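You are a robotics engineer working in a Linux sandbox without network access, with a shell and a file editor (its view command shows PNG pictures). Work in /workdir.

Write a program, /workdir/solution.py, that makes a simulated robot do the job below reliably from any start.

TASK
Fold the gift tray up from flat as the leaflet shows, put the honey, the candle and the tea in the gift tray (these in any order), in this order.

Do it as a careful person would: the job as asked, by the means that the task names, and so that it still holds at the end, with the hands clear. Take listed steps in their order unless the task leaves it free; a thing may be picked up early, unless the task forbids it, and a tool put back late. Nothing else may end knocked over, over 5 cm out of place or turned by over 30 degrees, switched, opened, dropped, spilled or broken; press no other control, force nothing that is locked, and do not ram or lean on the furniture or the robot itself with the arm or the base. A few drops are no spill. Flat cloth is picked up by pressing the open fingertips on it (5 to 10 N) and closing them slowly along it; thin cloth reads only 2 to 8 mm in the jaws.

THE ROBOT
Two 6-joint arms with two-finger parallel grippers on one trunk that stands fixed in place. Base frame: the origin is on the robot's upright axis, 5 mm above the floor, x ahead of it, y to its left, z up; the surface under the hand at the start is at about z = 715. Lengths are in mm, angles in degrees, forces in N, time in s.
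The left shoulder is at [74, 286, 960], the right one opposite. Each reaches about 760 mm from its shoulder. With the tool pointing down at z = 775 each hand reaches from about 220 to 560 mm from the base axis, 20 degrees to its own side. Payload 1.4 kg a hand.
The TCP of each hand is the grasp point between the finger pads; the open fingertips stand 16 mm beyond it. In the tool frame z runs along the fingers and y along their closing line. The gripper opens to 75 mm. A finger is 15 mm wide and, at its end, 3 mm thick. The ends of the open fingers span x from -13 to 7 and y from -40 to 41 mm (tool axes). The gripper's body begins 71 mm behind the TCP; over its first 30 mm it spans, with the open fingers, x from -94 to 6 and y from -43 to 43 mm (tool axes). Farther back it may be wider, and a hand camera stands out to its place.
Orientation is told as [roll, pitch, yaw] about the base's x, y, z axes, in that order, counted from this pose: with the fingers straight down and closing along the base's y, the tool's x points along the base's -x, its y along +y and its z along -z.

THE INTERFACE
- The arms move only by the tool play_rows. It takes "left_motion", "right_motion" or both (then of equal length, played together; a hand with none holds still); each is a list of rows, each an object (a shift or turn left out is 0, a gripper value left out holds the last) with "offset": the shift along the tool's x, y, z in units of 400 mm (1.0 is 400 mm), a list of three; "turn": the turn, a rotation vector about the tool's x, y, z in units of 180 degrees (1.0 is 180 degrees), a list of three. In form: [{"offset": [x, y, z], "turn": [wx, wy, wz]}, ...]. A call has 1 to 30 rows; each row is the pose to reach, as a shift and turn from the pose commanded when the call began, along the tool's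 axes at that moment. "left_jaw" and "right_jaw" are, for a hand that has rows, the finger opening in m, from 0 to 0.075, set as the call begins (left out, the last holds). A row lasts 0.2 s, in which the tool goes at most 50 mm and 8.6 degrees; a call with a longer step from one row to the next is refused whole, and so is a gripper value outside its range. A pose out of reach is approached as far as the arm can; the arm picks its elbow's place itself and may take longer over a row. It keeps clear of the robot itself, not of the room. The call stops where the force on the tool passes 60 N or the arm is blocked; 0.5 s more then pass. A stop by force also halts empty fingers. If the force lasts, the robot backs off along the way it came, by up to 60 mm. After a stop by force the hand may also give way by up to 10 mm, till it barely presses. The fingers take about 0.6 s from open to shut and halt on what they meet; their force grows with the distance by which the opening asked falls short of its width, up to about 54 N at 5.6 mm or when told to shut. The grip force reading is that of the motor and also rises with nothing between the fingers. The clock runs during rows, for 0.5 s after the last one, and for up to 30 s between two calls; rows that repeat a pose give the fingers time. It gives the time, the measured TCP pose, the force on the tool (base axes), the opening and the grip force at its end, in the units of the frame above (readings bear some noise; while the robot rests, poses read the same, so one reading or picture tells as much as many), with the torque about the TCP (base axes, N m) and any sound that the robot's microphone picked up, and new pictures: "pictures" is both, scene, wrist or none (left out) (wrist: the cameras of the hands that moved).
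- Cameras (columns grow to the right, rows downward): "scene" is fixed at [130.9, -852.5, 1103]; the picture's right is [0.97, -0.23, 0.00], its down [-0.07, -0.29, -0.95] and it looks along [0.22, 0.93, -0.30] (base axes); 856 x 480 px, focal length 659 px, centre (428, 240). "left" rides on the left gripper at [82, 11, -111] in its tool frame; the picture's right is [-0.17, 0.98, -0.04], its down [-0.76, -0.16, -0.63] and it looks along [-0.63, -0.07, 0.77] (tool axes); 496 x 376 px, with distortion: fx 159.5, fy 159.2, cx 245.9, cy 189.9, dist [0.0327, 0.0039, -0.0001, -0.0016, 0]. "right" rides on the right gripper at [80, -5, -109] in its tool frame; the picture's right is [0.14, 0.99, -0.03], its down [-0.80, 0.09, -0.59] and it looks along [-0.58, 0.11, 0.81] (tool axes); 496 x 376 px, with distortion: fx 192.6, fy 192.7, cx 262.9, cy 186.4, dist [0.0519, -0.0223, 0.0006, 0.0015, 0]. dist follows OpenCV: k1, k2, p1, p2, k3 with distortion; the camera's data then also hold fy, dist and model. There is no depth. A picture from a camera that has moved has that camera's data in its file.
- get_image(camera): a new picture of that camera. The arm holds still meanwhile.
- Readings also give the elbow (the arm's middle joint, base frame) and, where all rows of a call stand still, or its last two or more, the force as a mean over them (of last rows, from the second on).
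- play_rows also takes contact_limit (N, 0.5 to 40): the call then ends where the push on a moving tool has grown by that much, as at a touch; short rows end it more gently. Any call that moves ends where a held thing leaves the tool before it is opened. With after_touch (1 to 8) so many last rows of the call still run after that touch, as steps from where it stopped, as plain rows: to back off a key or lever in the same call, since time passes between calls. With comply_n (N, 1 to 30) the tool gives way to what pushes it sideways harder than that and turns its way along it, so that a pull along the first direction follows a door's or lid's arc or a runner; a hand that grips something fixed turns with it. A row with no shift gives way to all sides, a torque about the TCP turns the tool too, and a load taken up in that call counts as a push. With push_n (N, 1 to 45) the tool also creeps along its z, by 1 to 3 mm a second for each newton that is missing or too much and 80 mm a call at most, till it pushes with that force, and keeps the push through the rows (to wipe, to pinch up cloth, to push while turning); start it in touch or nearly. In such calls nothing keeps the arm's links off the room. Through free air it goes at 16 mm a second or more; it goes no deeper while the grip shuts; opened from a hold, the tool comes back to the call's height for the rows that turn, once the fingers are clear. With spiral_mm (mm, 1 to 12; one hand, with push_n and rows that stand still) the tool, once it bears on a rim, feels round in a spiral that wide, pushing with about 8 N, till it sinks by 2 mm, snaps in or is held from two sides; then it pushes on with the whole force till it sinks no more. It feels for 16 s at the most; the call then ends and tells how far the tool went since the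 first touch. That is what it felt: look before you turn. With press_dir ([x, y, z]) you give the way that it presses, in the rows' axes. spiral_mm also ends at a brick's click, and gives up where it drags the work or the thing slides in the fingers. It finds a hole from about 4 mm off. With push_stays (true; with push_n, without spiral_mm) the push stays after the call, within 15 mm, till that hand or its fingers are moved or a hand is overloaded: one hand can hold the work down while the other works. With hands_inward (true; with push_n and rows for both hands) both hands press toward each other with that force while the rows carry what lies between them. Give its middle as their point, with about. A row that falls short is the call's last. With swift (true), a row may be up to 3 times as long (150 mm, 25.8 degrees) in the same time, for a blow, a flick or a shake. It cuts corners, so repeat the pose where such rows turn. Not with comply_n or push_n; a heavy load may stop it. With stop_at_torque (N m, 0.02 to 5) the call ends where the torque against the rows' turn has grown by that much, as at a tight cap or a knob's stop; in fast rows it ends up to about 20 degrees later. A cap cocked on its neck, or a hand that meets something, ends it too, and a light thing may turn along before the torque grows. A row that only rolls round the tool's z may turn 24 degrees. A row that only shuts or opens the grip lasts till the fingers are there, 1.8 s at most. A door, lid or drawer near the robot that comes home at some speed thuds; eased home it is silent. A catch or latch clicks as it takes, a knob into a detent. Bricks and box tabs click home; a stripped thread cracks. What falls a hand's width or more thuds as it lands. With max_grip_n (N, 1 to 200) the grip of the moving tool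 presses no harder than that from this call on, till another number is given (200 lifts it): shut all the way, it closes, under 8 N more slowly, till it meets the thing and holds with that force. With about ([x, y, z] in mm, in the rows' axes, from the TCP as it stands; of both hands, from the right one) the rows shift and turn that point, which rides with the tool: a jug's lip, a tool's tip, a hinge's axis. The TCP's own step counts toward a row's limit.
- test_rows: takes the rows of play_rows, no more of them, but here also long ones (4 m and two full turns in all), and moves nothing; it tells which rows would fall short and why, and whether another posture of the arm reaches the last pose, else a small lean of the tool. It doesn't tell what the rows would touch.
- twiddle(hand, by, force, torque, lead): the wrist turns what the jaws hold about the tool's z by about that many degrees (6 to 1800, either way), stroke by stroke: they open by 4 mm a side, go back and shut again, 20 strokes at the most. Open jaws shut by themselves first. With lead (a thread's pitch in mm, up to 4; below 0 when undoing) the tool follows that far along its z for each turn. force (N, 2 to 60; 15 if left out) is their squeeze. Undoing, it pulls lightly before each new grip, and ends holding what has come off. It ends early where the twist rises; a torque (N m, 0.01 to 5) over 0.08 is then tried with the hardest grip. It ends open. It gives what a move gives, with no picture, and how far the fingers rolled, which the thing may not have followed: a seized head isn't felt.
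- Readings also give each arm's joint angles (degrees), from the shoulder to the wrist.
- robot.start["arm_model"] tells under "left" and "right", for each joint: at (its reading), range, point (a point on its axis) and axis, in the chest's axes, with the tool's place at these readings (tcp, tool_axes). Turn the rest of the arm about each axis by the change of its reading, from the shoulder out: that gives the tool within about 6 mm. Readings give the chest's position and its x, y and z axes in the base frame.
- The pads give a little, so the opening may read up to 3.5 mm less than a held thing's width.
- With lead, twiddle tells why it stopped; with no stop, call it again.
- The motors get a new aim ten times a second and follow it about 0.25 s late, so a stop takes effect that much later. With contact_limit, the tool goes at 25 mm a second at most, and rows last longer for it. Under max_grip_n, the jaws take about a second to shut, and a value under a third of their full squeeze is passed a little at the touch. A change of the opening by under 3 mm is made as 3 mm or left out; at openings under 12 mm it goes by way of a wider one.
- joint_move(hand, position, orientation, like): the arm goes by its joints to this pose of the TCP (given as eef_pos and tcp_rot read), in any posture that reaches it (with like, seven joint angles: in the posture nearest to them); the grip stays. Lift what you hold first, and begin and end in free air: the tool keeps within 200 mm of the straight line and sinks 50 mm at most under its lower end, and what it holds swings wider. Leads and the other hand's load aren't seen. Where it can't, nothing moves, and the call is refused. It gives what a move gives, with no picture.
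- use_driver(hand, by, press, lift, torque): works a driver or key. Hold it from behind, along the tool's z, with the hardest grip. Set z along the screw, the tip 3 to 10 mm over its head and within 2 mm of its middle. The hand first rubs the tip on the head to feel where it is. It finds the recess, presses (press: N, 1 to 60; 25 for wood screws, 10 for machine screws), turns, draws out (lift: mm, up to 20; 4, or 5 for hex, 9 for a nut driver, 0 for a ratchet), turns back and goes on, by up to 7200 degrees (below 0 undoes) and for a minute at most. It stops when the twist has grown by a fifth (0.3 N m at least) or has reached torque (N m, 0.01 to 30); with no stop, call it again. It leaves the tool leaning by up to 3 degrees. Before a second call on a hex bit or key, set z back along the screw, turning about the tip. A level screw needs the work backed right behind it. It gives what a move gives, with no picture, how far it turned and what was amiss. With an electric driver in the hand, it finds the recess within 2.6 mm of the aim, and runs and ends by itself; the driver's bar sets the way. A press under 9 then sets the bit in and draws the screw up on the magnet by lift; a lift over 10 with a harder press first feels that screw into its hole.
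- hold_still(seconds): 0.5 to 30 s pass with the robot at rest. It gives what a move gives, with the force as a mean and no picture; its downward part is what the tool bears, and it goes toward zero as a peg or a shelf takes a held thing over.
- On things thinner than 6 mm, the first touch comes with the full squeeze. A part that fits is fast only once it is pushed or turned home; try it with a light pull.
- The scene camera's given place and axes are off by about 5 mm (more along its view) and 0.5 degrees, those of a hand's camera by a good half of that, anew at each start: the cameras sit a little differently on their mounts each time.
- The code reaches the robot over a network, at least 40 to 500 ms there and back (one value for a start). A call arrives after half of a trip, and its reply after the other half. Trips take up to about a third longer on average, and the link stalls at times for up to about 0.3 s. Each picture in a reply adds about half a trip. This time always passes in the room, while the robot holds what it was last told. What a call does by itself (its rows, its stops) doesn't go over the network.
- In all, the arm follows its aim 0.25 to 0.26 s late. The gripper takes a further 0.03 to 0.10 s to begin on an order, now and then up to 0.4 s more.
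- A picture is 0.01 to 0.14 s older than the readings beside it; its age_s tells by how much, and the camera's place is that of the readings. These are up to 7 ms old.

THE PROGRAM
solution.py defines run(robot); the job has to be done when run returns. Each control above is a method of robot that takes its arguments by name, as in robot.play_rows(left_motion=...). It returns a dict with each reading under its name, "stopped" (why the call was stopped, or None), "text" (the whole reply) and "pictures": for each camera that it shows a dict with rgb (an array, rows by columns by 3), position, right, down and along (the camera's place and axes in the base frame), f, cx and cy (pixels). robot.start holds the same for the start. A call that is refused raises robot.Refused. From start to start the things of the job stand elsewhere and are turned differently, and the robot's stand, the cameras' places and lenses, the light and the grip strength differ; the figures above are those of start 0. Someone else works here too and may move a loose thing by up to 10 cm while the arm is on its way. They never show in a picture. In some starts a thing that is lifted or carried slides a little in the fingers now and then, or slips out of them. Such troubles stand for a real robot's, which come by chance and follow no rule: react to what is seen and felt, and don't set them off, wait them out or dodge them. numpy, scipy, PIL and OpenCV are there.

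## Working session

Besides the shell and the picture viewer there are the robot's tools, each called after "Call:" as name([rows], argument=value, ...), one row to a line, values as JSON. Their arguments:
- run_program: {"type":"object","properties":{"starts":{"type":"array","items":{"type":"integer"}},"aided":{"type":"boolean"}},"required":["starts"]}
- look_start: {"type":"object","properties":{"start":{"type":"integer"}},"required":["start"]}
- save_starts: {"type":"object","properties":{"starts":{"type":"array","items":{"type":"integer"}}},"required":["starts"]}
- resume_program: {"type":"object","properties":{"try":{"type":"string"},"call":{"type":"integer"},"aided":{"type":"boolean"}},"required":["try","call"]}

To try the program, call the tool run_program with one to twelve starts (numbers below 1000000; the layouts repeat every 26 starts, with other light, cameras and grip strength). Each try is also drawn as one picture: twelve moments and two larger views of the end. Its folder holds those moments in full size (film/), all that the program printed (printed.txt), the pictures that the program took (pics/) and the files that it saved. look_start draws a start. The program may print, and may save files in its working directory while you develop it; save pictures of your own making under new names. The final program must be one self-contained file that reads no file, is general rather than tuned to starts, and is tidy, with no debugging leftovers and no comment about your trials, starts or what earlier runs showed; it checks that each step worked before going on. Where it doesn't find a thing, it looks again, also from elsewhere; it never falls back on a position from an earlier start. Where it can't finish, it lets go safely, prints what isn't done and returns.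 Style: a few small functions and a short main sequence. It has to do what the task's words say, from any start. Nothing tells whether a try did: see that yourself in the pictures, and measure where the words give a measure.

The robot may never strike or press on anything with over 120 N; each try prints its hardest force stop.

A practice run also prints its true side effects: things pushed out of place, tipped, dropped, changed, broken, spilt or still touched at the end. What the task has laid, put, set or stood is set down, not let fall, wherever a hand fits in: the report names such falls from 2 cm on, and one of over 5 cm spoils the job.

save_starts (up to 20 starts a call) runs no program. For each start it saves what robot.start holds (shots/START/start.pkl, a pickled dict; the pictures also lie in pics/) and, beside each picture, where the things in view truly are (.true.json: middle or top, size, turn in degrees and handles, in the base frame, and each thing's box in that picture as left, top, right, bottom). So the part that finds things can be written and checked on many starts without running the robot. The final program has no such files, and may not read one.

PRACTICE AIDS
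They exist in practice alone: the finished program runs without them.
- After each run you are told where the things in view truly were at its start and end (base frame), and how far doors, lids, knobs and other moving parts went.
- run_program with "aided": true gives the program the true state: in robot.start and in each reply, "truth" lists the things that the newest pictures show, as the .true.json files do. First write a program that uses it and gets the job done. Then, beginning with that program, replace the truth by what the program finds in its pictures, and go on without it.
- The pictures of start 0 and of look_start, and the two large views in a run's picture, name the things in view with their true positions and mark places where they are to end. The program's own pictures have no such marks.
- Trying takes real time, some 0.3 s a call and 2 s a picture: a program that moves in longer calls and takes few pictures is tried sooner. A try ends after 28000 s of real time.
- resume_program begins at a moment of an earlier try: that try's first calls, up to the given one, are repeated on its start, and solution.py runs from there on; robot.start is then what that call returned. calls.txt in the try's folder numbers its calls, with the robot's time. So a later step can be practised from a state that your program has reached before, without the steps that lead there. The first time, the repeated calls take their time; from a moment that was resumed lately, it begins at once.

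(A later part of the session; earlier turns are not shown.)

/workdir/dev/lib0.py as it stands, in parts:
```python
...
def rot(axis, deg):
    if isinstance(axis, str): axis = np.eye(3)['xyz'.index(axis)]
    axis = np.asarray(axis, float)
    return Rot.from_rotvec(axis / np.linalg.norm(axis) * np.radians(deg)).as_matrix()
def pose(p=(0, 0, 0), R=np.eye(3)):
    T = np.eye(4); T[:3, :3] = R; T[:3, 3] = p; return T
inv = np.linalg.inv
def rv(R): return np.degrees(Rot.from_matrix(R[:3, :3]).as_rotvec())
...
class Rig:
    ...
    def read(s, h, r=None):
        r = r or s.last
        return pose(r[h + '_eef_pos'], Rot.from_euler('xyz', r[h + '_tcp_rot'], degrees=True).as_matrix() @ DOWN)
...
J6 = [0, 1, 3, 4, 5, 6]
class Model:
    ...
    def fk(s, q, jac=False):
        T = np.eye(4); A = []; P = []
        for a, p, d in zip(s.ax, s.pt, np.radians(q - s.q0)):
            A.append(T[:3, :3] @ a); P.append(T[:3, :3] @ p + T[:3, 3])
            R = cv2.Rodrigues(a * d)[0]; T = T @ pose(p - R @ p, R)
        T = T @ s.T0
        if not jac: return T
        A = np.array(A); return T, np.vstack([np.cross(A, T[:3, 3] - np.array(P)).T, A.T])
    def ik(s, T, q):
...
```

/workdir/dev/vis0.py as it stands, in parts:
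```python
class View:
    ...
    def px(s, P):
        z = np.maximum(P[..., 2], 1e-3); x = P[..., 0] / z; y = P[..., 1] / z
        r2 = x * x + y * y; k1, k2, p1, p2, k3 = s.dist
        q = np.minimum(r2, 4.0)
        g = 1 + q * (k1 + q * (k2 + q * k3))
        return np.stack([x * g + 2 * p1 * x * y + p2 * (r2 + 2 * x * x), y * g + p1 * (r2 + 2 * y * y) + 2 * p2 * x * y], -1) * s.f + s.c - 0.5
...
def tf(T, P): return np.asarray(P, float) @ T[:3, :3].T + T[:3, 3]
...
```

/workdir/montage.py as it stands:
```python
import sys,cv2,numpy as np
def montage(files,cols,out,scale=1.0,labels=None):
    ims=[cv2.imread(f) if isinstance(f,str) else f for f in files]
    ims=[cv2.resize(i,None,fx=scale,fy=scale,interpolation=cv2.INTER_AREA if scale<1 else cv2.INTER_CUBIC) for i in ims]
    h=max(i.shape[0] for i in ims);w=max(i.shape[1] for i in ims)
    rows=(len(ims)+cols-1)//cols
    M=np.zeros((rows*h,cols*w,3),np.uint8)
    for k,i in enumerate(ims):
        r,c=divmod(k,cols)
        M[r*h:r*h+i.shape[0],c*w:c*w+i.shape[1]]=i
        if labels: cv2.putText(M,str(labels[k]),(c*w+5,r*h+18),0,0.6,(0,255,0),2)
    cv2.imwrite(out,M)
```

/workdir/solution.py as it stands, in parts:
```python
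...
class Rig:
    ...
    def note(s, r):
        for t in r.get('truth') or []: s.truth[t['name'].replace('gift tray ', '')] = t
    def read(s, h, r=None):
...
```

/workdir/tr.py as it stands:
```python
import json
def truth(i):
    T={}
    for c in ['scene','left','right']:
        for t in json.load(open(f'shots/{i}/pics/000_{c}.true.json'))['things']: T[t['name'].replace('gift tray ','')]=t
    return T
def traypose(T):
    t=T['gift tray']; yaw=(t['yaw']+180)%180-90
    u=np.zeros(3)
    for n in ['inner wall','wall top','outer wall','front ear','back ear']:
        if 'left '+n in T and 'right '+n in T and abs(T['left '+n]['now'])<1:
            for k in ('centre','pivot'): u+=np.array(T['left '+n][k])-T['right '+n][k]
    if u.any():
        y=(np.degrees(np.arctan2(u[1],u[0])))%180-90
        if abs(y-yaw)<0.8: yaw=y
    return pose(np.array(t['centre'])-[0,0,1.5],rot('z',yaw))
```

View /workdir/m1.png

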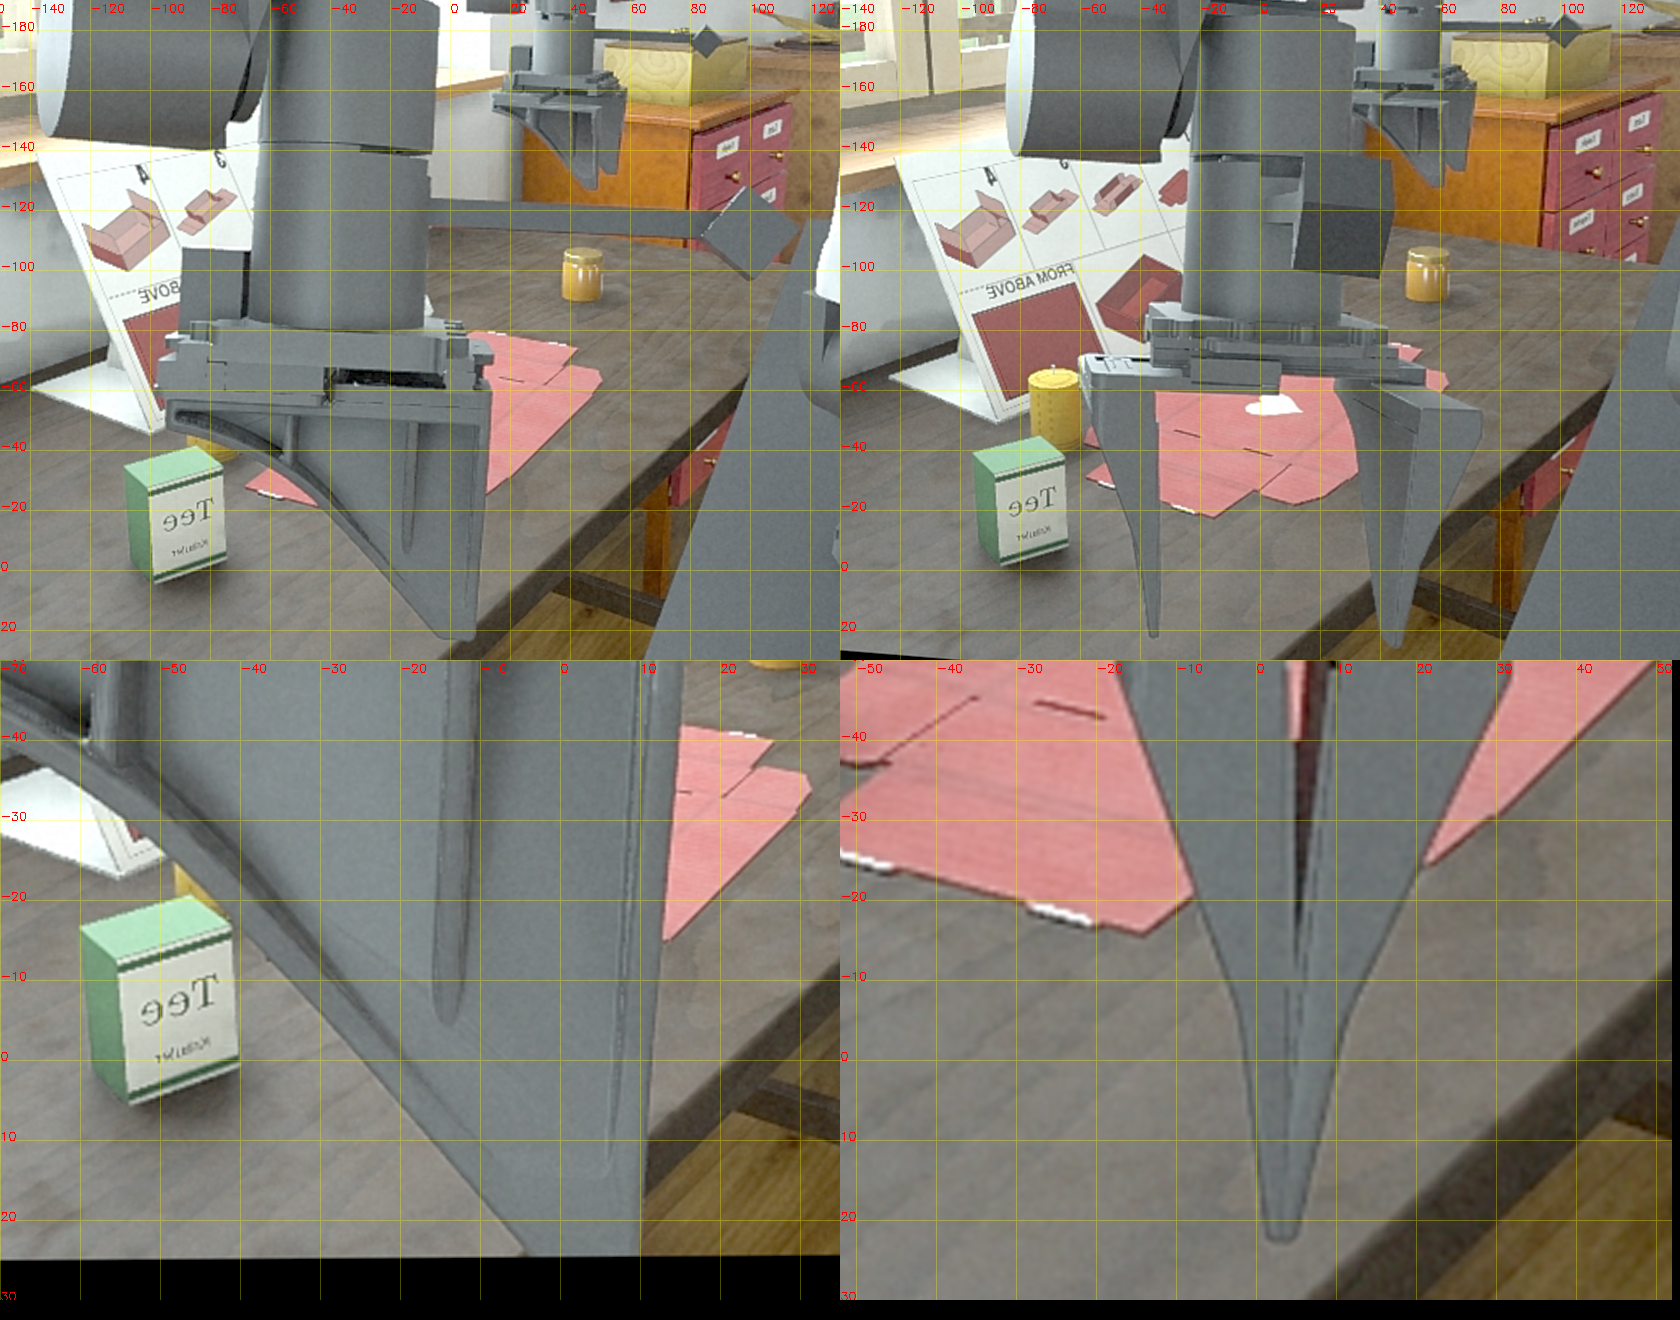

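```bash
cd /workdir; cat > a6.py <<'E'
for f in ['dev/lib0.py','dev/vis0.py','tr.py']: exec(open(f).read())
np.set_printoptions(precision=2)
out=pickle.load(open('cal.pkl','rb'))
for (i,h),(m,W,D) in out.items():
    D=D[1:]
    for d in D:
        T,J=m.fk(d['q'],True); com=T[:3,:3]@[-44,0,-150]
        d['g']=(J[2]+np.cross(J[3:].T,com)[:,2])/300
    dq=np.array([d['dq'] for d in D]);lag=np.array([d['lag'] for d in D]);g=np.array([d['g'] for d in D])
    print(i,h)
    for j in range(6):
        s=''
        for sg in (1,-1):
            k=dq[:,j]*sg>1.5
            p=np.polyfit(g[k,j],lag[k,j],1) if j in(1,2,3) else [0,lag[k,j].mean()]
            s+=' | %.2f +- %.2f  fit %.2f*g%+.2f res %.2f'%(lag[k,j].mean(),lag[k,j].std(),*p,(np.polyval(p,g[k,j])-lag[k,j]).std())
        print('  J',j+1,'g %.2f'%g[:,j].mean(),s)
E
python3 a6.py
```

```text
2 left
  J 1 g 0.00  | 0.35 +- 0.13  fit 0.00*g+0.35 res 0.13 | -0.19 +- 0.18  fit 0.00*g-0.19 res 0.18
  J 2 g -1.14  | 0.62 +- 0.72  fit -1.49*g-1.20 res 0.68 | -0.90 +- 0.29  fit 0.64*g-0.23 res 0.29
  J 3 g -0.83  | 0.56 +- 0.18  fit 0.81*g+1.25 res 0.18 | -0.54 +- 0.70  fit -5.24*g-4.77 res 0.58
  J 4 g -0.08  | 0.32 +- 0.44  fit 5.38*g+0.55 res 0.34 | -0.31 +- 0.51  fit 2.02*g-0.12 res 0.50
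  J 5 g -0.00  | 0.57 +- 0.45  fit 0.00*g+0.57 res 0.45 | -0.79 +- 0.13  fit 0.00*g-0.79 res 0.13
  J 6 g -0.00  | 0.47 +- 0.32  fit 0.00*g+0.47 res 0.32 | -0.54 +- 0.16  fit 0.00*g-0.54 res 0.16
2 right
  J 1 g 0.00  | 0.21 +- 0.18  fit 0.00*g+0.21 res 0.18 | -0.35 +- 0.11  fit 0.00*g-0.35 res 0.11
  J 2 g -1.19  | 1.03 +- 0.51  fit -1.28*g-0.61 res 0.49 | -1.10 +- 0.35  fit 2.12*g+1.22 res 0.23
  J 3 g -0.81  | 0.55 +- 0.20  fit -0.66*g+0.02 res 0.20 | -0.75 +- 0.62  fit -2.76*g-3.00 res 0.61
  J 4 g -0.06  | 0.45 +- 0.50  fit 0.93*g+0.49 res 0.50 | -0.57 +- 0.45  fit 4.86*g-0.17 res 0.38
  J 5 g -0.00  | 0.67 +- 0.46  fit 0.00*g+0.67 res 0.46 | -0.70 +- 0.40  fit 0.00*g-0.70 res 0.40
  J 6 g 0.00  | 0.69 +- 0.17  fit 0.00*g+0.69 res 0.17 | -0.73 +- 0.17  fit 0.00*g-0.73 res 0.17
11 left
  J 1 g 0.00  | 0.19 +- 0.09  fit 0.00*g+0.19 res 0.09 | -0.31 +- 0.14  fit 0.00*g-0.31 res 0.14
  J 2 g -1.44  | 0.57 +- 1.19  fit 6.15*g+9.61 res 1.01 | -1.29 +- 0.43  fit -1.17*g-2.87 res 0.41
  J 3 g -0.88  | 0.62 +- 0.51  fit -2.00*g-1.15 res 0.50 | -0.49 +- 0.95  fit -0.81*g-1.21 res 0.94
  J 4 g -0.08  | 0.32 +- 0.64  fit 3.41*g+0.47 res 0.62 | -0.63 +- 0.43  fit 3.54*g-0.30 res 0.39
  J 5 g -0.00  | 0.47 +- 0.31  fit 0.00*g+0.47 res 0.31 | -0.64 +- 0.11  fit 0.00*g-0.64 res 0.11
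  J 6 g -0.00  | 0.50 +- 0.18  fit 0.00*g+0.50 res 0.18 | -0.63 +- 0.10  fit 0.00*g-0.63 res 0.10
11 right
  J 1 g 0.00  | 0.15 +- 0.25  fit 0.00*g+0.15 res 0.25 | -0.39 +- 0.13  fit 0.00*g-0.39 res 0.13
  J 2 g -1.13  | 0.81 +- 0.65  fit -0.38*g+0.36 res 0.65 | -0.93 +- 0.27  fit 1.42*g+0.53 res 0.15
  J 3 g -0.79  | 0.45 +- 0.15  fit -0.21*g+0.29 res 0.15 | -0.66 +- 0.51  fit -4.23*g-3.96 res 0.48
  J 4 g -0.06  | 0.48 +- 0.42  fit 2.80*g+0.54 res 0.40 | -0.80 +- 0.29  fit 0.77*g-0.72 res 0.28
  J 5 g -0.01  | 0.43 +- 0.34  fit 0.00*g+0.43 res 0.34 | -0.56 +- 0.45  fit 0.00*g-0.56 res 0.45
  J 6 g -0.00  | 0.68 +- 0.18  fit 0.00*g+0.68 res 0.18 | -0.77 +- 0.16  fit 0.00*g-0.77 res 0.16
```

```bash
cd /workdir; cat > a6.py <<'E'
for f in ['dev/lib0.py','dev/vis0.py','tr.py']: exec(open(f).read())
np.set_printoptions(precision=2)
for run in ['003_start2','004_start2','004_start11']:
  L=pickle.load(open(f'runs/{run}/log.pkl','rb'))
  for h in ('left','right'):
    m=Model(L[0],h); A=[];B=[]
    for r in L[1:]:
        if 'time' not in r: continue
        q=np.array(r[h+'_joint angles'])[J6]; M=Rig.read(None,h,r)
        qc,_=m.ik(r['cmd'][h],q); qm,_=m.ik(M,q); J=m.fk(qm,True)[1]
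        w=np.r_[np.array(r[h+'_force'])/1000,r[h+'_torque']]
        if not r['stopped']: A.append(np.radians(qc-qm));B.append(-J.T@w)
    A=np.array(A);B=np.array(B)
    print(run,h,np.array([np.polyfit(A[:,j],B[:,j],1) for j in range(6)]).T.ravel(),np.array([np.corrcoef(A[:,j],B[:,j])[0,1] for j in range(6)]))
E
python3 a6.py
```

```text
003_start2 left [11.44 22.51 44.05 -3.29  3.49  7.64 -0.02  0.49  0.    0.04  0.02 -0.03] [ 0.18  0.52  0.59 -0.08  0.07  0.53]
003_start2 right [ -22.03   76.64  -34.22 -542.28 5146.32   -0.54   -0.01   -0.02   -0.01    0.01    0.01    0.  ] [ 0. -0.  0.  0. -0.  0.]
004_start2 left [ 13.66 -10.46  72.46 -38.29   0.15   1.91   0.02  -0.05   0.14  -0.2   -0.01  -0.02] [ 0.37 -0.51  0.91 -0.53  0.02  0.23]
004_start2 right [25.37 -3.29 50.58 -5.15 -0.15  3.51 -0.03  0.07 -0.16 -0.01  0.04 -0.  ] [ 0.46 -0.13  0.9  -0.12 -0.01  0.51]
004_start11 left [  2.01  -9.52  47.1  -32.63  -0.02   1.89   0.03  -0.19   0.12  -0.09   0.01  -0.01] [ 0.03 -0.5   0.81 -0.54 -0.    0.3 ]
004_start11 right [ 5.8  -0.67 59.93  1.95  3.76  3.42 -0.04 -0.19 -0.11 -0.36  0.06 -0.01] [ 0.19 -0.03  0.75  0.04  0.26  0.45]/workdir/a6.py:14: RankWarning: Polyfit may be poorly conditioned
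  print(run,h,np.array([np.polyfit(A[:,j],B[:,j],1) for j in range(6)]).T.ravel(),np.array([np.corrcoef(A[:,j],B[:,j])[0,1] for j in range(6)]))
/workdir/a6.py:14: RankWarning: Polyfit may be poorly conditioned
  print(run,h,np.array([np.polyfit(A[:,j],B[:,j],1) for j in range(6)]).T.ravel(),np.array([np.corrcoef(A[:,j],B[:,j])[0,1] for j in range(6)]))
/workdir/a6.py:14: RankWarning: Polyfit may be poorly conditioned
  print(run,h,np.array([np.polyfit(A[:,j],B[:,j],1) for j in range(6)]).T.ravel(),np.array([np.corrcoef(A[:,j],B[:,j])[0,1] for j in range(6)]))
/workdir/a6.py:14: RankWarning: Polyfit may be poorly conditioned
  print(run,h,np.array([np.polyfit(A[:,j],B[:,j],1) for j in range(6)]).T.ravel(),np.array([np.corrcoef(A[:,j],B[:,j])[0,1] for j in range(6)]))
/workdir/a6.py:14: RankWarning: Polyfit may be poorly conditioned
  print(run,h,np.array([np.polyfit(A[:,j],B[:,j],1) for j in range(6)]).T.ravel(),np.array([np.corrcoef(A[:,j],B[:,j])[0,1] for j in range(6)]))
/workdir/a6.py:14: RankWarning: Polyfit may be poorly conditioned
  print(run,h,np.array([np.polyfit(A[:,j],B[:,j],1) for j in range(6)]).T.ravel(),np.array([np.corrcoef(A[:,j],B[:,j])[0,1] for j in range(6)]))
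```

```bash
cd /workdir; cat > a7.py <<'E'
for f in ['dev/lib0.py','dev/vis0.py','tr.py']: exec(open(f).read())
from montage import montage
ims=[]
for i in (2,11):
    L=pickle.load(open(f'runs/004_start{i}/log.pkl','rb'))
    for h in ('left','right'):
        R=[r for r in L if h in r['pictures']]
        V=[View(r['pictures'][h]) for r in R]
        Ms=[inv(Rig.read(None,h,r))@v.T for r,v in zip(R,V)]; mount=pose(np.mean([M[:3,3] for M in Ms],0),Rot.from_matrix([M[:3,:3] for M in Ms]).mean().as_matrix())
        for s in (-1,1):
            uv=V[0].px(tf(inv(mount),[[7,s*37.5,-30],[7,s*37.5,16],[7,s*39.5,16],[7,s*44,-12],[7,s*61,-54]])); c=uv[1].round().astype(int)
            crops=[v.rgb[c[1]-12:c[1]+28,c[0]-20:c[0]+20,::-1] for v in V]
            cr=max(crops,key=lambda a:(a[...,2].astype(int)-a[...,1]).sum())
            im=cv2.resize(cr,None,fx=8,fy=8,interpolation=cv2.INTER_CUBIC)
            cv2.polylines(im,[((uv-c+[20,12]+.5)*8).astype(np.int32)],False,(0,255,0)); ims.append(im)
montage(ims,4,'m1.png')
E
python3 a7.py
```

```text
(no output)
```

View /workdir/m1.png

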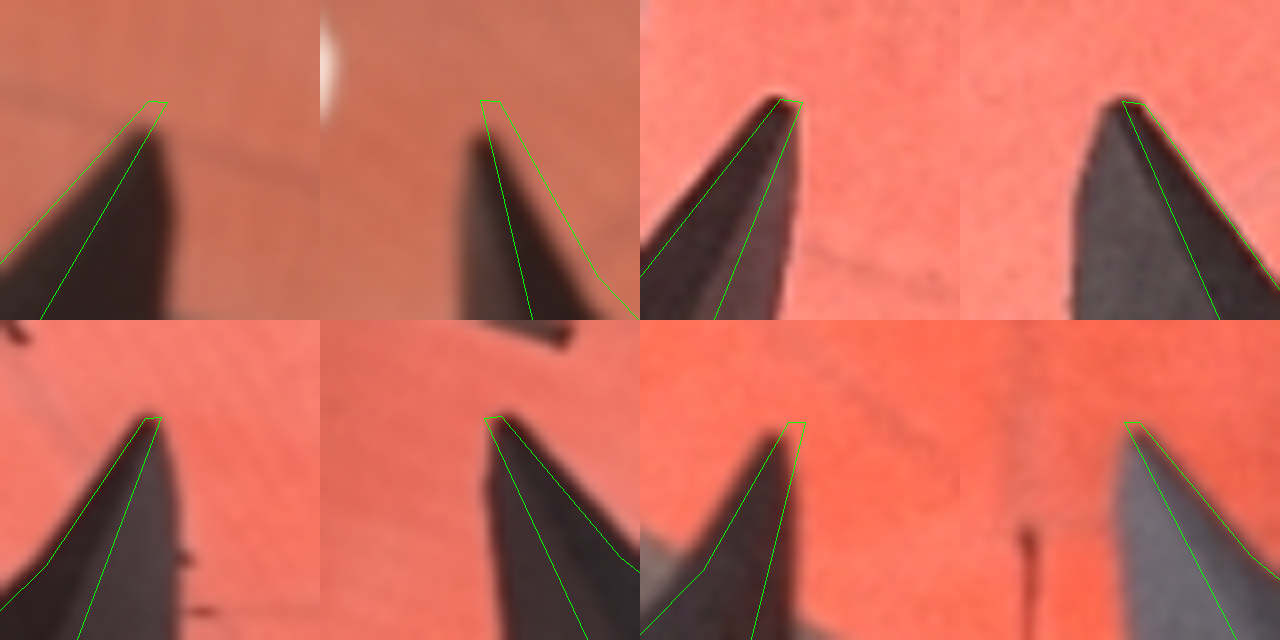

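```bash
cd /workdir; cat > a8.py <<'E'
for f in ['dev/lib0.py','dev/vis0.py','tr.py']: exec(open(f).read())
np.set_printoptions(precision=2)
D=[]
for run in ['004_start2','004_start11','005_start7']:
  for r in pickle.load(open(f'runs/{run}/log.pkl','rb')):
    if 'time' in r:
      for h,s in (('left',1),('right',-1)): D.append((s,np.array(r[h+'_joint angles'])[J6],Rig.read(None,h,r)))
def fk(x,s,q):
    return pose((x[0],s*x[1],x[2]),rot('z',-s*q[0]))@pose((x[3],0,0),rot('y',q[1]))@pose((0,0,x[4]),rot('y',q[2]))@pose((x[5],0,x[6]),rot('y',q[3]+x[10]))@pose((0,0,x[7]),rot('x',-s*(q[4]-90+x[11])))@pose(R=rot('z',-s*(q[5]+x[12])))@pose((x[8],x[13],x[9]))
def f(x):
    R=[]
    for s,q,M in D: E=inv(fk(x,s,q))@M; R+=[E[:3,3],rv(E)*4]
    return np.concatenate(R)
x0=np.array([60,300,960,20,264,-60,245,74,44,166,0,0,0,0.])
print(np.abs(f(x0)).max()); r=least_squares(f,x0); print(r.x,r.fun.std(),np.abs(r.fun).max())
E
python3 a8.py
```

```text
0.9517057607515653
[ 59.91 300.01 960.1   20.15 264.02 -59.94 244.92  74.4   43.96 166.04   0.     0.02   0.01  -0.  ] 0.1974265444608932 0.6790315404459761
```

```bash
cd /workdir; cat > dev/core.py <<'E'
import numpy as np
import cv2
from scipy.ndimage import map_coordinates
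from scipy.optimize import least_squares
from scipy.spatial.transform import Rotation

inv, norm = np.linalg.inv, np.linalg.norm
UP = np.array([0.0, 0.0, 1.0])
DOWN = np.diag([-1.0, 1.0, -1.0])


def turn(vector):
    return cv2.Rodrigues(np.radians(np.asarray(vector, float)))[0]


def rotvec(T):
    return np.degrees(Rotation.from_matrix(T[:3, :3]).as_rotvec())


def pose(p=(0, 0, 0), R=np.eye(3)):
    T = np.eye(4)
    T[:3, :3], T[:3, 3] = R, p
    return T


def twist(x):
    return pose(x[:3], turn(x[3:6]))


def apply(T, points):
    return np.asarray(points, float) @ T[:3, :3].T + T[:3, 3]


def blend(A, B, s):
    return pose(A[:3, 3] + s * (B[:3, 3] - A[:3, 3]), A[:3, :3] @ turn(s * rotvec(inv(A) @ B)))


def steps(A, B, mm, degrees):
    return max(1, int(np.ceil(max(norm(A[:3, 3] - B[:3, 3]) / mm, norm(rotvec(inv(A) @ B)) / degrees))))


def attitude(heading, lean=(0, 0)):
    return turn([-lean[1], lean[0], 0]) @ turn([0, 0, heading]) @ DOWN


class View:
    def __init__(self, picture):
        self.rgb = np.asarray(picture["rgb"])
        self.f = np.array([picture["f"], picture.get("fy", picture["f"])])
        self.c = np.array([picture["cx"], picture["cy"]]) - 0.5
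        self.dist = np.array(picture.get("dist", np.zeros(5)), float)
        axes = np.array([picture[k] for k in ("right", "down", "along")]).T
        self.T = pose(picture["position"], Rotation.from_matrix(axes).as_matrix())

    def px(self, P):
        x, y = np.moveaxis(P[..., :2] / np.maximum(P[..., 2:], 1e-3), -1, 0)
        k1, k2, p1, p2, k3 = self.dist
        r = np.minimum(x * x + y * y, 4.0)
        g = 1 + r * (k1 + r * (k2 + r * k3))
        return np.stack([x * g + 2 * p1 * x * y + p2 * (r + 2 * x * x),
                         y * g + 2 * p2 * x * y + p1 * (r + 2 * y * y)], -1) * self.f + self.c


JOINTS = [0, 1, 3, 4, 5, 6]
STIFFNESS = np.radians([80e3, 80e3, 80e3, 40e3, 10e3, 10e3])
TIP = pose((1, 0, 16))


def forward(side, q):
    links = [((60, 300 * side, 960), (0, 0, -side)), ((20.1, 0, 0), (0, 1, 0)), ((0, 0, 264), (0, 1, 0)),
             ((-60, 0, 245), (0, 1, 0)), ((0, 0, 74.4), (-side, 0, 0)), ((0, 0, 0), (0, 0, -side))]
    T, axes, points = np.eye(4), [], []
    for (offset, axis), angle in zip(links, q - np.array([0, 0, 0, 0, 90, 0])):
        T = T @ pose(offset, turn(np.multiply(axis, angle)))
        axes.append(T[:3, :3] @ axis)
        points.append(T[:3, 3])
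    return T @ pose((44, 0, 166)), np.array(axes), np.array(points)


def inverse(side, T):
    wrist = apply(T, (-44, 0, -166)) - (60, 300 * side, 960)
    azimuth = np.degrees(np.arctan2(wrist[1], wrist[0]))
    R = turn([0, 0, -azimuth]) @ T[:3, :3]
    pitch = np.arctan2(R[0, 2], R[2, 2]) % (2 * np.pi)
    r, z = norm(wrist[:2]) - 20.1 - 74.4 * np.sin(pitch), wrist[2] - 74.4 * np.cos(pitch)
    upper, fore = 264, np.hypot(60, 245)
    bend = np.arccos(np.clip((r * r + z * z - upper ** 2 - fore ** 2) / (2 * upper * fore), -1, 1))
    shoulder = np.arctan2(r, z) - np.arctan2(fore * np.sin(bend), upper + fore * np.cos(bend))
    elbow = bend + np.arctan2(60, 245)
    q = np.degrees([0, shoulder, elbow, pitch - shoulder - elbow,
                    side * np.arcsin(np.clip(R[1, 2], -1, 1)), -side * np.arctan2(R[1, 0], R[1, 1])])
    return q + [-side * azimuth, 0, 0, 0, 90, 0]


class Arm:
    def __init__(self, start, name):
        self.name, self.side = name, 1 if name == "left" else -1
        self.limits = np.array(start["arm_model"][name]["range"])[JOINTS]
        self.limits[2, 0] = 25
        self.error = np.zeros(18)
        self.note(start)
        self.sent = self.reading
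        self.goal, self.aim = self.q.copy(), self.q.copy()
        self.sense, self.trim, self.push = np.zeros(6), np.zeros(6), np.zeros(3)
        self.mount = inv(self.reading @ TIP) @ View(start["pictures"][name]).T
        self.sights = []

    def note(self, reply):
        R = Rotation.from_euler("xyz", reply[self.name + "_tcp_rot"], degrees=True).as_matrix()
        self.reading = pose(reply[self.name + "_eef_pos"], R @ DOWN)
        self.q = inverse(self.side, self.reading)
        self.width = reply[self.name + "_gripper_width"]
        self.force = np.array(reply[self.name + "_force"])

    def tip(self, q=None, error=None):
        e = self.error if error is None else error
        foot = pose((60, 300 * self.side, 920))
        return foot @ twist(e[6:12]) @ inv(foot) @ forward(self.side, (self.q if q is None else q) + e[:6])[0] @ TIP @ twist(e[12:])

    def joints(self, T):
        e, foot = self.error, pose((60, 300 * self.side, 920))
        return inverse(self.side, foot @ inv(foot @ twist(e[6:12])) @ T @ inv(TIP @ twist(e[12:]))) - e[:6]

    def margin(self, q):
        return min((q - self.limits[:, 0]).min(), (self.limits[:, 1] - q).min())

    def command(self, q, push):
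        self.sense = np.clip(self.sense + (q - self.goal) / 0.1, -1, 1)
        self.goal, self.push = q, push
        T, axes, points = forward(self.side, q)
        torque = np.cross(axes, (T @ TIP)[:3, 3] - points) @ push
        friction = np.array([0.4, norm((points[4] - points[1])[:2]) / 300, 0.8, 0.7, 0.62, 0.62])
        return q + self.sense * friction + self.trim + torque / STIFFNESS


class Rig:
    def __init__(self, robot):
        self.robot = robot
        self.left, self.right = self.arms = [Arm(robot.start, name) for name in ("left", "right")]

    def play(self, tracks, push=None, jaw=None, rest=1, **options):
        count = max(map(len, tracks.values()))
        rows = {arm: [forward(arm.side, arm.aim)[0]] for arm in tracks}
        before = {arm: arm.push for arm in tracks}
        for i in range(count + rest):
            for arm, track in tracks.items():
                force = np.array((push or {}).get(arm, (0, 0, 0)), float)
                arm.aim = arm.command(track[min(i, len(track) - 1)], force + (before[arm] - force) * max(0, 1 - (i + 1) / min(3, count + rest)))
            new = {arm: forward(arm.side, arm.aim)[0] for arm in tracks}
            n = max(steps(rows[arm][-1], new[arm], 48, 8.3) for arm in tracks)
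            for arm in tracks:
                rows[arm] += [blend(rows[arm][-1], new[arm], (k + 1) / n) for k in range(n)]
        total = len(rows[arm])
        for i in range(1, total, 30):
            call = dict(options)
            for arm in tracks:
                shifts = [inv(arm.sent) @ T for T in rows[arm][i:i + 30]]
                call[arm.name + "_motion"] = [{"offset": (T[:3, 3] / 400).tolist(), "turn": (rotvec(T) / 180).tolist()} for T in shifts]
                arm.sent = rows[arm][i:i + 30][-1]
                if jaw and arm in jaw:
                    call[arm.name + "_jaw"] = jaw[arm] / 1000
            self.reply = self.robot.play_rows(**call)
            for arm in self.arms:
                arm.note(self.reply)
            if self.reply["stopped"]:
                print("STOPPED", self.reply["stopped"])
                break

    def move(self, paths, speed=60, **options):
        paths = {arm: [arm.tip(arm.goal)] + list(path) for arm, path in paths.items()}
        tracks = {arm: [] for arm in paths}
        for k in range(1, max(map(len, paths.values()))):
            legs = {arm: path[k - 1:k + 1] for arm, path in paths.items() if k < len(path)}
            n = max(steps(A, B, speed / 5, min(speed / 12, 7)) for A, B in legs.values())
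            for arm, (A, B) in legs.items():
                tracks[arm] += [arm.joints(blend(A, B, (i + 1) / n)) for i in range(n)]
        for arm in tracks:
            m = min(arm.margin(q) for q in tracks[arm])
            if m < 0: raise RuntimeError("reach %s %s" % (arm.name, min(tracks[arm], key=arm.margin)))
        self.play(tracks, **options)

    def swing(self, goals, **options):
        goals = {arm: arm.joints(T) for arm, T in goals.items()}
        for arm, q in goals.items():
            if arm.margin(q) < 0: raise RuntimeError("reach %s %s" % (arm.name, q))
            arm.trim[:] = 0
        n = 2 + int(max((np.abs(q - arm.goal) / [3, 3, 4, 4, 4, 6]).max() for arm, q in goals.items()))
        ease = np.sin(np.linspace(0, np.pi / 2, n + 1)[1:])
        self.play({arm: [arm.goal + s * (q - arm.goal) for s in ease] for arm, q in goals.items()}, **options)

    def settle(self, *arms, tolerance=1.2):
        for _ in range(3):
            off = [arm for arm in arms if norm(arm.tip()[:3, 3] - arm.tip(arm.goal)[:3, 3]) > tolerance]
            if not off:
                return
            for arm in off:
                miss = arm.goal - arm.q
                short = miss * arm.sense > 0
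                arm.trim = np.clip(arm.trim + np.where(short, miss, 0), -1, 1)
                arm.sense = np.where(~short & (np.abs(miss) > 0.1), 0.8 * np.sign(miss), arm.sense)
            self.play({arm: [arm.goal] for arm in off}, push={arm: arm.push for arm in off})

    def look(self, arm):
        view = View(self.robot.get_image(camera=arm.name)["pictures"][arm.name])
        view.q = arm.q
        view.T = arm.tip() @ arm.mount
        return view
E
cat > dev/flat.py <<'E'
EDGES = [((120, 0), (120, 98)), ((118.2, 102), (115.4, 136)), ((114.3, 140), (102.8, 162)), ((100, 163.4), (76, 163.4)),
         ((63.7, 168), (61.6, 212)), ((58, 215.4), (51, 215.4)), ((19, 215.4), (0, 215.4))]
def outline(step=5):
    P = []; N = []
    for k, (a, b) in enumerate(EDGES):
        a, b = np.array(a, float), np.array(b, float); L = np.linalg.norm(b - a); n = int(np.ceil(L / step)); d = (b - a) / L
        for s in (np.arange(n) + 0.5) / n:
            for m in ([1, 1], [1, -1], [-1, 1], [-1, -1]):
                P.append([*(a + (b - a) * s) * m, 3]); N.append([*np.array([d[1], -d[0]]) * m, 0])
    return np.array(P), np.array(N)
def edges(v, T, P, N, reach):
    im = v.rgb.astype(np.float32); red = im[..., 0] - im[..., 1]
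    P = P.copy(); eye = inv(T)[:3, 3]
    P[((eye - P) * N).sum(1) > 0, 2] = 2.0
    uv = v.px(apply(T, P)); t = v.px(apply(T, P + np.cross([0, 0, 1], N))) - uv; o = v.px(apply(T, P + N)) - uv
    n = t[:, ::-1] * [1, -1]; n /= np.linalg.norm(n, axis=1)[:, None] + 1e-9; n *= np.sign((n * o).sum(1))[:, None]
    s = np.arange(-reach - 2, reach + 2.01, 0.25)
    S = uv[:, None] + n[:, None] * s[None, :, None]
    prof = map_coordinates(cv2.GaussianBlur(red, (0, 0), 0.8), [S[..., 1], S[..., 0]], order=1, cval=np.nan)
    g = np.nan_to_num(prof[:, 4:-12] - prof[:, 12:-4]); k = g.argmax(1); gm = g.max(1)
    w = np.clip(g - 0.6 * gm[:, None], 0, None) * (np.abs(np.arange(g.shape[1]) - k[:, None]) < 10)
    off = (w * s[8:-8]).sum(1) / (w.sum(1) + 1e-9)
    ok = (gm > 0.4 * np.percentile(gm, 90)) & np.isfinite(prof).all(1) & (apply(T, P)[:, 2] > 20)
    return P, uv + n * off[:, None], n, ok
def fit_flat(v, T, reaches=(30, 20, 12, 6, 3, 3)):
    P0, N = outline()
    for reach in reaches:
        P, uv, n, ok = edges(v, T, P0, N, reach)
        f = lambda x: ((v.px(apply(T @ twist(x), P[ok])) - uv[ok]) * n[ok]).sum(1)
        r = least_squares(lambda x: np.r_[f(x), x * [.02, .02, .02, .1, .1, .1]], np.zeros(6), loss='cauchy', f_scale=reach / 6)
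        T = T @ twist(r.x)
    ok[ok] = np.abs(f(np.zeros(6))) < 0.8
    return T, (P[ok], uv[ok], n[ok])
def calibrate(arm, W):
    prior = np.r_[[3] * 6, 3, 3, 3, 1, 1, 1, 3, 3, 3, .4, .4, .4]
    def f(e):
        R = [e / prior * 2]
        for v, (P, uv, n) in arm.sights:
            R.append(((v.px(apply(inv(arm.tip(v.q, e) @ arm.mount) @ W, P)) - uv) * n).sum(1))
        return np.concatenate(R)
    r = least_squares(f, arm.error, max_nfev=20); arm.error = r.x
    return np.sqrt(np.mean(r.fun ** 2))
E
cat > dev/debug.py <<'E'
import pickle, copy, traceback, os
np.set_printoptions(precision=1, suppress=True, linewidth=220)
class Spy:
    """Development wrapper: counts calls, keeps the truth, snapshots the state."""
    def __init__(s, robot):
        s.robot = robot; s.start = robot.start; s.Refused = robot.Refused; s.n = 0; s.truth = {}; s.note(robot.start); s.shots = []
    def note(s, r):
        s.fresh = {t['name'].replace('gift tray ', ''): t for t in r.get('truth') or []}
        s.truth.update(s.fresh)
        for line in r.get('text', '').split('\n'):
            if not line.startswith(('time', 'left_', 'right_', 'chest', 'taken', 'left joints', 'right joints')): print('   #%d TEXT' % s.n, line)
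    def __getattr__(s, name):
        def call(**kw):
            s.n += 1; r = getattr(s.robot, name)(**kw); s.note(r)
            if r.get('pictures'): s.shots.append((s.n, {c: {k: v for k, v in p.items()} for c, p in r['pictures'].items()}, dict(s.truth), set(s.fresh)))
            return r
        return call
def true_tray(T):
    t = T['gift tray']; yaw = (t['yaw'] + 180) % 180 - 90
    return pose(np.array(t['centre']) - [0, 0, 1.5], turn([0, 0, yaw]))
def angles(spy):
    t = spy.truth['gift tray']; flip = t['yaw'] > 0
    sw = {'left': 'right', 'right': 'left', 'front': 'back', 'back': 'front'} if flip else {}
    out = {}
    for n, v in spy.fresh.items():
        if 'now' in v: out[''.join(sw.get(w, w)[0] for w in n.replace('wall ', '').split()).upper()[:3]] = v['now']
    return 'tray %s %d tilt %d ' % ([int(c) for c in t['centre']], (t['yaw'] + 180) % 180 - 90, t['tilt']) + ' '.join('%s=%d' % (k, v) for k, v in sorted(out.items()) if abs(v) > 0.5)
def show(rig, arm, tag='', W=None):
    W = rig.W if W is None else W
    p = (inv(W) @ arm.tip())[:3, 3]; g = (inv(W) @ arm.tip(arm.goal))[:3, 3]
    print('#%d' % rig.robot.n, tag, arm.name[0], p, 'err', p - g, 'F', arm.force @ W[:3, :3], 'w', arm.width, angles(rig.robot) if rig.robot.truth else '')
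def mark(rig, name):
    spy = rig.robot; rig.robot = None
    pickle.dump((rig, spy.n, spy.truth), open(name + '.pkl', 'wb')) if False else pickle.dump(({k: v for k, v in vars(rig).items() if k not in ('left', 'right', 'arms', 'robot')}, [{k: v for k, v in vars(a).items() if k != 'sights'} for a in rig.arms], spy.n, spy.truth), open(name + '.pkl', 'wb'))
    rig.robot = spy; print('MARK', name, spy.n)
def restore(robot, path):
    d, arms, n, truth = pickle.load(open('/workdir/runs/' + path + '.pkl', 'rb'))
    rig = Rig.__new__(Rig); vars(rig).update(d); rig.robot = Spy(robot); rig.robot.n = n; rig.robot.truth = {**truth, **rig.robot.truth}
    rig.left, rig.right = rig.arms = [Arm.__new__(Arm) for a in arms]
    for a, v in zip(rig.arms, arms): vars(a).update(v); a.sights = []; a.note(robot.start)
    return rig
E
cat > dev/e4.py <<'E'
def run(robot):
    rig = Rig(Spy(robot)); W = rig.W = true_tray(rig.robot.truth)
    for arm in rig.arms:
        v = View(robot.start['pictures'][arm.name]); v.q = arm.q
        T, s = fit_flat(v, inv(v.T) @ W); arm.sights.append((v, s)); print(len(s[0]), calibrate(arm, W))
    rig.swing({a: W @ pose((0, a.side * 160, 200), attitude(0)) for a in rig.arms})
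    for p, h, lean in [((0, 150, 170), 0, (0, 0)), ((40, 110, 100), 0, (-15, 20)), ((-40, 140, 100), -60, (0, 20)), ((0, 150, 90), -90, (0, 10)), ((30, 110, 40), -20, (0, 10)), ((20, 150, 60), 40, (0, 0))]:
        rig.swing({a: W @ pose(np.multiply(p, (1, a.side, 1)), attitude(h * a.side, np.multiply(lean, (1, a.side)))) for a in rig.arms}, rest=2)
        for arm in rig.arms:
            show(rig, arm, 'swing')
            v = rig.look(arm); T, s = fit_flat(v, inv(v.T) @ W)
            print('     seen-pred', (inv(T) @ inv(arm.mount))[:3, 3] - (inv(W) @ arm.tip())[:3, 3], len(s[0]), end=' ')
            arm.sights.append((v, s)); print(calibrate(arm, W))
    L, R = rig.arms
    rig.move({R: [W @ pose((0, -60, 25), attitude(0, (0, -25)))], L: [W @ pose((-100, 90, 60), attitude(-60))]}, speed=100, jaw={L: 0, R: 0})
    rig.move({L: [W @ pose((-132, 60, 15), attitude(-90, (-15, 0)))]})
    for a in rig.arms: show(rig, a)
    rig.settle(L, R)
    for a in rig.arms: show(rig, a)
    mark(rig, 'ready')
    rig.move({R: [W @ pose((0, -60, 1), attitude(0, (0, -25)))]}, speed=25); show(rig, R)
    rig.play({R: [R.goal]}, push={R: (0, 0, -12)}, rest=3); show(rig, R)
    rig.look(L)
    A = attitude(-90, (-15, 0))
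    for z in (6, 3, 0, -3, -5):
        rig.move({L: [W @ pose((-132, 60, z), A)]}, speed=20); show(rig, L)
    for x in (-126, -121, -116, -111, -106):
        rig.move({L: [W @ pose((x, 60, -2), A)]}, speed=20); show(rig, L)
    for a in (2, 5, 10, 15, 20, 30, 45, 60, 75, 90):
        r = np.radians(a); pre = 15 * max(0, 1 - a / 60)
        rig.move({L: [W @ pose((-66.5 - (52 - pre) * np.cos(r) - 3, 60, (50 - pre) * np.sin(r)), A)]}, speed=20); show(rig, L, a)
    rig.look(L); rig.robot.get_image(camera='scene'); rig.look(L)
    rig.move({L: [W @ pose((-125, 60, 40), A)]}, speed=40); show(rig, L, 'back')
    mark(rig, 'end')
E
cat dev/core.py dev/flat.py dev/debug.py dev/e4.py > solution.py
```

```text
(no output)
```

Call:
run_program(starts=[2], aided=true)

```text
start 2: the program ran to its end; ended at 72 s after 51 calls; force stops 0; side effects: gift is still touched; picture: runs/006_start2/film.png
truly, at the start (base frame, mm): gift tray middle [343.0, -14.0, 728.0], turned -92.0 degrees; honey middle [445.0, 285.0, 755.0], turned 118.0 degrees; gift tray inside top [347.0, -14.0, 729.0], turned -92.0 degrees; candle middle [506.0, -313.0, 760.0], turned -24.0 degrees; tea middle [322.0, -303.0, 766.0], turned -93.0 degrees; gift tray front wall middle [250.0, -11.0, 728.0], turned to 0.0 degrees (shut 90.0, open 0.0); gift tray left front ear middle [255.0, 118.0, 728.0], turned to 0.0 degrees (shut 90.0, open 0.0); gift tray left outer wall middle [347.0, 116.0, 728.0], turned to 0.0 degrees (shut 90.0, open 0.0); gift tray left wall top middle [347.0, 146.0, 728.0], turned to 0.0 degrees (shut 90.0, open 0.0); gift tray left inner wall middle [348.0, 175.0, 728.0], turned to 0.0 degrees (shut 90.0, open 0.0); gift tray right inner wall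 middle [338.0, -203.0, 728.0], turned to 0.0 degrees (shut 90.0, open 0.0); gift tray right wall top middle [339.0, -174.0, 728.0], turned to 0.0 degrees (shut 90.0, open 0.0); gift tray back wall middle [436.0, -17.0, 728.0], turned to 0.0 degrees (shut 90.0, open 0.0); gift tray left back ear middle [438.0, 113.0, 728.0], turned to 0.0 degrees (shut 90.0, open 0.0); gift tray right outer wall middle [339.0, -144.0, 728.0], turned to 0.0 degrees (shut 90.0, open 0.0); gift tray right front ear middle [248.0, -141.0, 728.0], turned to 0.0 degrees (shut 90.0, open 0.0)
truly, at the end (base frame, mm): gift tray middle [343.0, -14.0, 728.0], turned -92.0 degrees; honey middle [445.0, 285.0, 755.0], turned 118.0 degrees; gift tray inside top [347.0, -14.0, 729.0], turned -92.0 degrees; candle middle [506.0, -313.0, 760.0], turned -24.0 degrees; gift tray right outer wall middle [339.0, -144.0, 728.0], turned to 0.0 degrees (shut 90.0, open 0.0); gift tray right wall top middle [339.0, -174.0, 728.0], turned to -0.0 degrees (shut 90.0, open 0.0); gift tray left front ear middle [255.0, 118.0, 728.0], turned to -0.0 degrees (shut 90.0, open 0.0); gift tray front wall middle [250.0, -11.0, 728.0], turned to 0.0 degrees (shut 90.0, open 0.0); gift tray right back ear middle [431.0, -146.0, 728.0], turned to 0.0 degrees (shut 90.0, open 0.0); gift tray right front ear middle [248.0, -141.0, 728.0], turned to 0.0 degrees (shut 90.0, open 0.0); gift tray back wall middle [436.0, -16.0, 728.0], turned to 0.0 degrees (shut 90.0, open 0.0); gift tray right inner wall middle [338.0, -203.0, 728.0], turned to -0.0 degrees (shut 90.0, open 0.0); gift tray left outer wall middle [347.0, 116.0, 728.0], turned to -0.0 degrees (shut 90.0, open 0.0); gift tray left wall top middle [347.0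, 146.0, 728.0], turned to -0.0 degrees (shut 90.0, open 0.0); gift tray left inner wall middle [348.0, 175.0, 728.0], turned to -0.0 degrees (shut 90.0, open 0.0); gift tray left back ear middle [438.0, 113.0, 728.0], turned to -0.0 degrees (shut 90.0, open 0.0)
truly, parts that move: gift tray front wall turns from 90 (shut) to 0 (open) degrees: 0 at the start, 0 to 0 on the way, 0 at the end; gift tray left front ear turns from 90 (shut) to 0 (open) degrees: 0 at the start, 0 to 0 on the way, -0 at the end; gift tray left outer wall turns from 90 (shut) to 0 (open) degrees: 0 at the start, 0 to 0 on the way, -0 at the end; gift tray left wall top turns from 90 (shut) to 0 (open) degrees: 0 at the start, 0 to 0 on the way, -0 at the end; gift tray left inner wall turns from 90 (shut) to 0 (open) degrees: 0 at the start, 0 to 0 on the way, -0 at the end; gift tray right inner wall turns from 90 (shut) to 0 (open) degrees: 0 at the start, 0 to 0 on the way, -0 at the end; gift tray right wall top turns from 90 (shut) to 0 (open) degrees: 0 at the start, 0 to 0 on the way, -0 at the end; gift tray back wall turns from 90 (shut) to 0 (open) degrees: 0 at the start, 0 to 0 on the way, 0 at the end
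: row 2 (row 2: the arm would meet the robot's body; short by 6.0 mm and 0.0 degrees)
#28  l [-122.1   73.5   29.7] err [ 9.9 13.5 23.7] F [-0.2  0.8  2.5] w 0.0 tray [343, -14, 728] -2 tilt 0 
#29  l [-122.1   73.5   29.7] err [ 9.9 13.5 26.7] F [0.6 0.2 1.1] w 0.0 tray [343, -14, 728] -2 tilt 0 
   #30 TEXT left hand out of reach, approached as far as the arm can: row 1 (row 1: the arm would meet the robot's body; short by 3.0 mm and 0.0 degrees)
#30  l [-122.1   73.5   29.7] err [ 9.9 13.5 29.7] F [1.1 0.2 1.3] w 0.0 tray [343, -14, 728] -2 tilt 0 
#31  l [-122.1   73.5   29.7] err [ 9.9 13.5 32.7] F [-0.5  0.5  1.8] w 0.0 tray [343, -14, 728] -2 tilt 0 
#32  l [-122.1   73.5   29.7] err [ 9.9 13.5 34.7] F [0.8 0.5 0.7] w 0.0 tray [343, -14, 728] -2 tilt 0 
#33  l [-112.3   71.7   32.8] err [13.7 11.7 34.8] F [-0.7  1.1 -1. ] w 0.0 tray [343, -14, 728] -2 tilt 0 
#34  l [-109.9   73.5   30.7] err [11.1 13.5 32.7] F [-2.7  1.9  1.4] w 0.0 tray [343, -14, 728] -2 tilt 0 
#35  l [-105.5   76.1   30.2] err [10.5 16.1 32.2] F [-2.2  2.8  0.9] w 0.0 tray [343, -14, 728] -2 tilt 0 
#36  l [-101.2   77.8   29.1] err [ 9.8 17.8 31.1] F [-1.4  3.2  1.4] w 0.0 tray [343, -14, 728] -2 tilt 0 
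#37  l [-96.3  79.   29. ] err [ 9.7 19.  31. ] F [-1.9  2.8  1.1] w 0.0 tray [343, -14, 728] -2 tilt 0 
#38 2 l [-96.2  79.1  30.3] err [10.8 19.1 29. ] F [-0.3 -0.8 -1.7] w 0.0 tray [343, -14, 728] -2 tilt 0 
#39 5 l [-96.4  77.9  32.2] err [11.2 17.9 29. ] F [ 0.7 -1.  -1.3] w 0.0 tray [343, -14, 728] -2 tilt 0 
#40 10 l [-98.4  79.7  35.2] err [10.  19.7 28.7] F [ 0.4 -0.3 -2.4] w 0.0 tray [343, -14, 728] -2 tilt 0 
#41 15 l [-97.6  78.6  38.7] err [11.3 18.6 28.7] F [ 1.6  0.8 -2.1] w 0.0 tray [343, -14, 728] -2 tilt 0 
#42 20 l [-95.8  75.3  43.4] err [13.1 15.3 29.8] F [ 0.5  0.5 -2.2] w 0.0 tray [343, -14, 728] -2 tilt 0 
#43 30 l [-93.7  76.2  51. ] err [14.3 16.2 29.7] F [-1.  -0.2 -2.3] w 0.0 tray [343, -14, 728] -2 tilt 0 
#44 45 l [-86.5  77.9  61.6] err [17.1 17.9 28.9] F [-1.1 -0.2 -2. ] w 0.0 tray [343, -14, 728] -2 tilt 0 
#45 60 l [-78.6  81.7  69.5] err [16.9 21.7 26.2] F [-0.1 -0.3 -0.4] w 0.0 tray [343, -14, 728] -2 tilt 0 
#46 75 l [-66.8  82.8  75. ] err [16.1 22.8 26.7] F [-0.7  0.1 -1.2] w 0.0 tray [343, -14, 728] -2 tilt 0 
#47 90 l [-55.8  87.1  74.8] err [13.7 27.1 24.8] F [-2.3  1.7  0.8] w 0.0 tray [343, -14, 728] -2 tilt 0 
#51 back l [-108.4   73.2   71.5] err [16.6 13.2 31.5] F [ 1.5 -3.7 -0.5] w 0.0 tray [343, -14, 728] -2 tilt 0 
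MARK end 51
```

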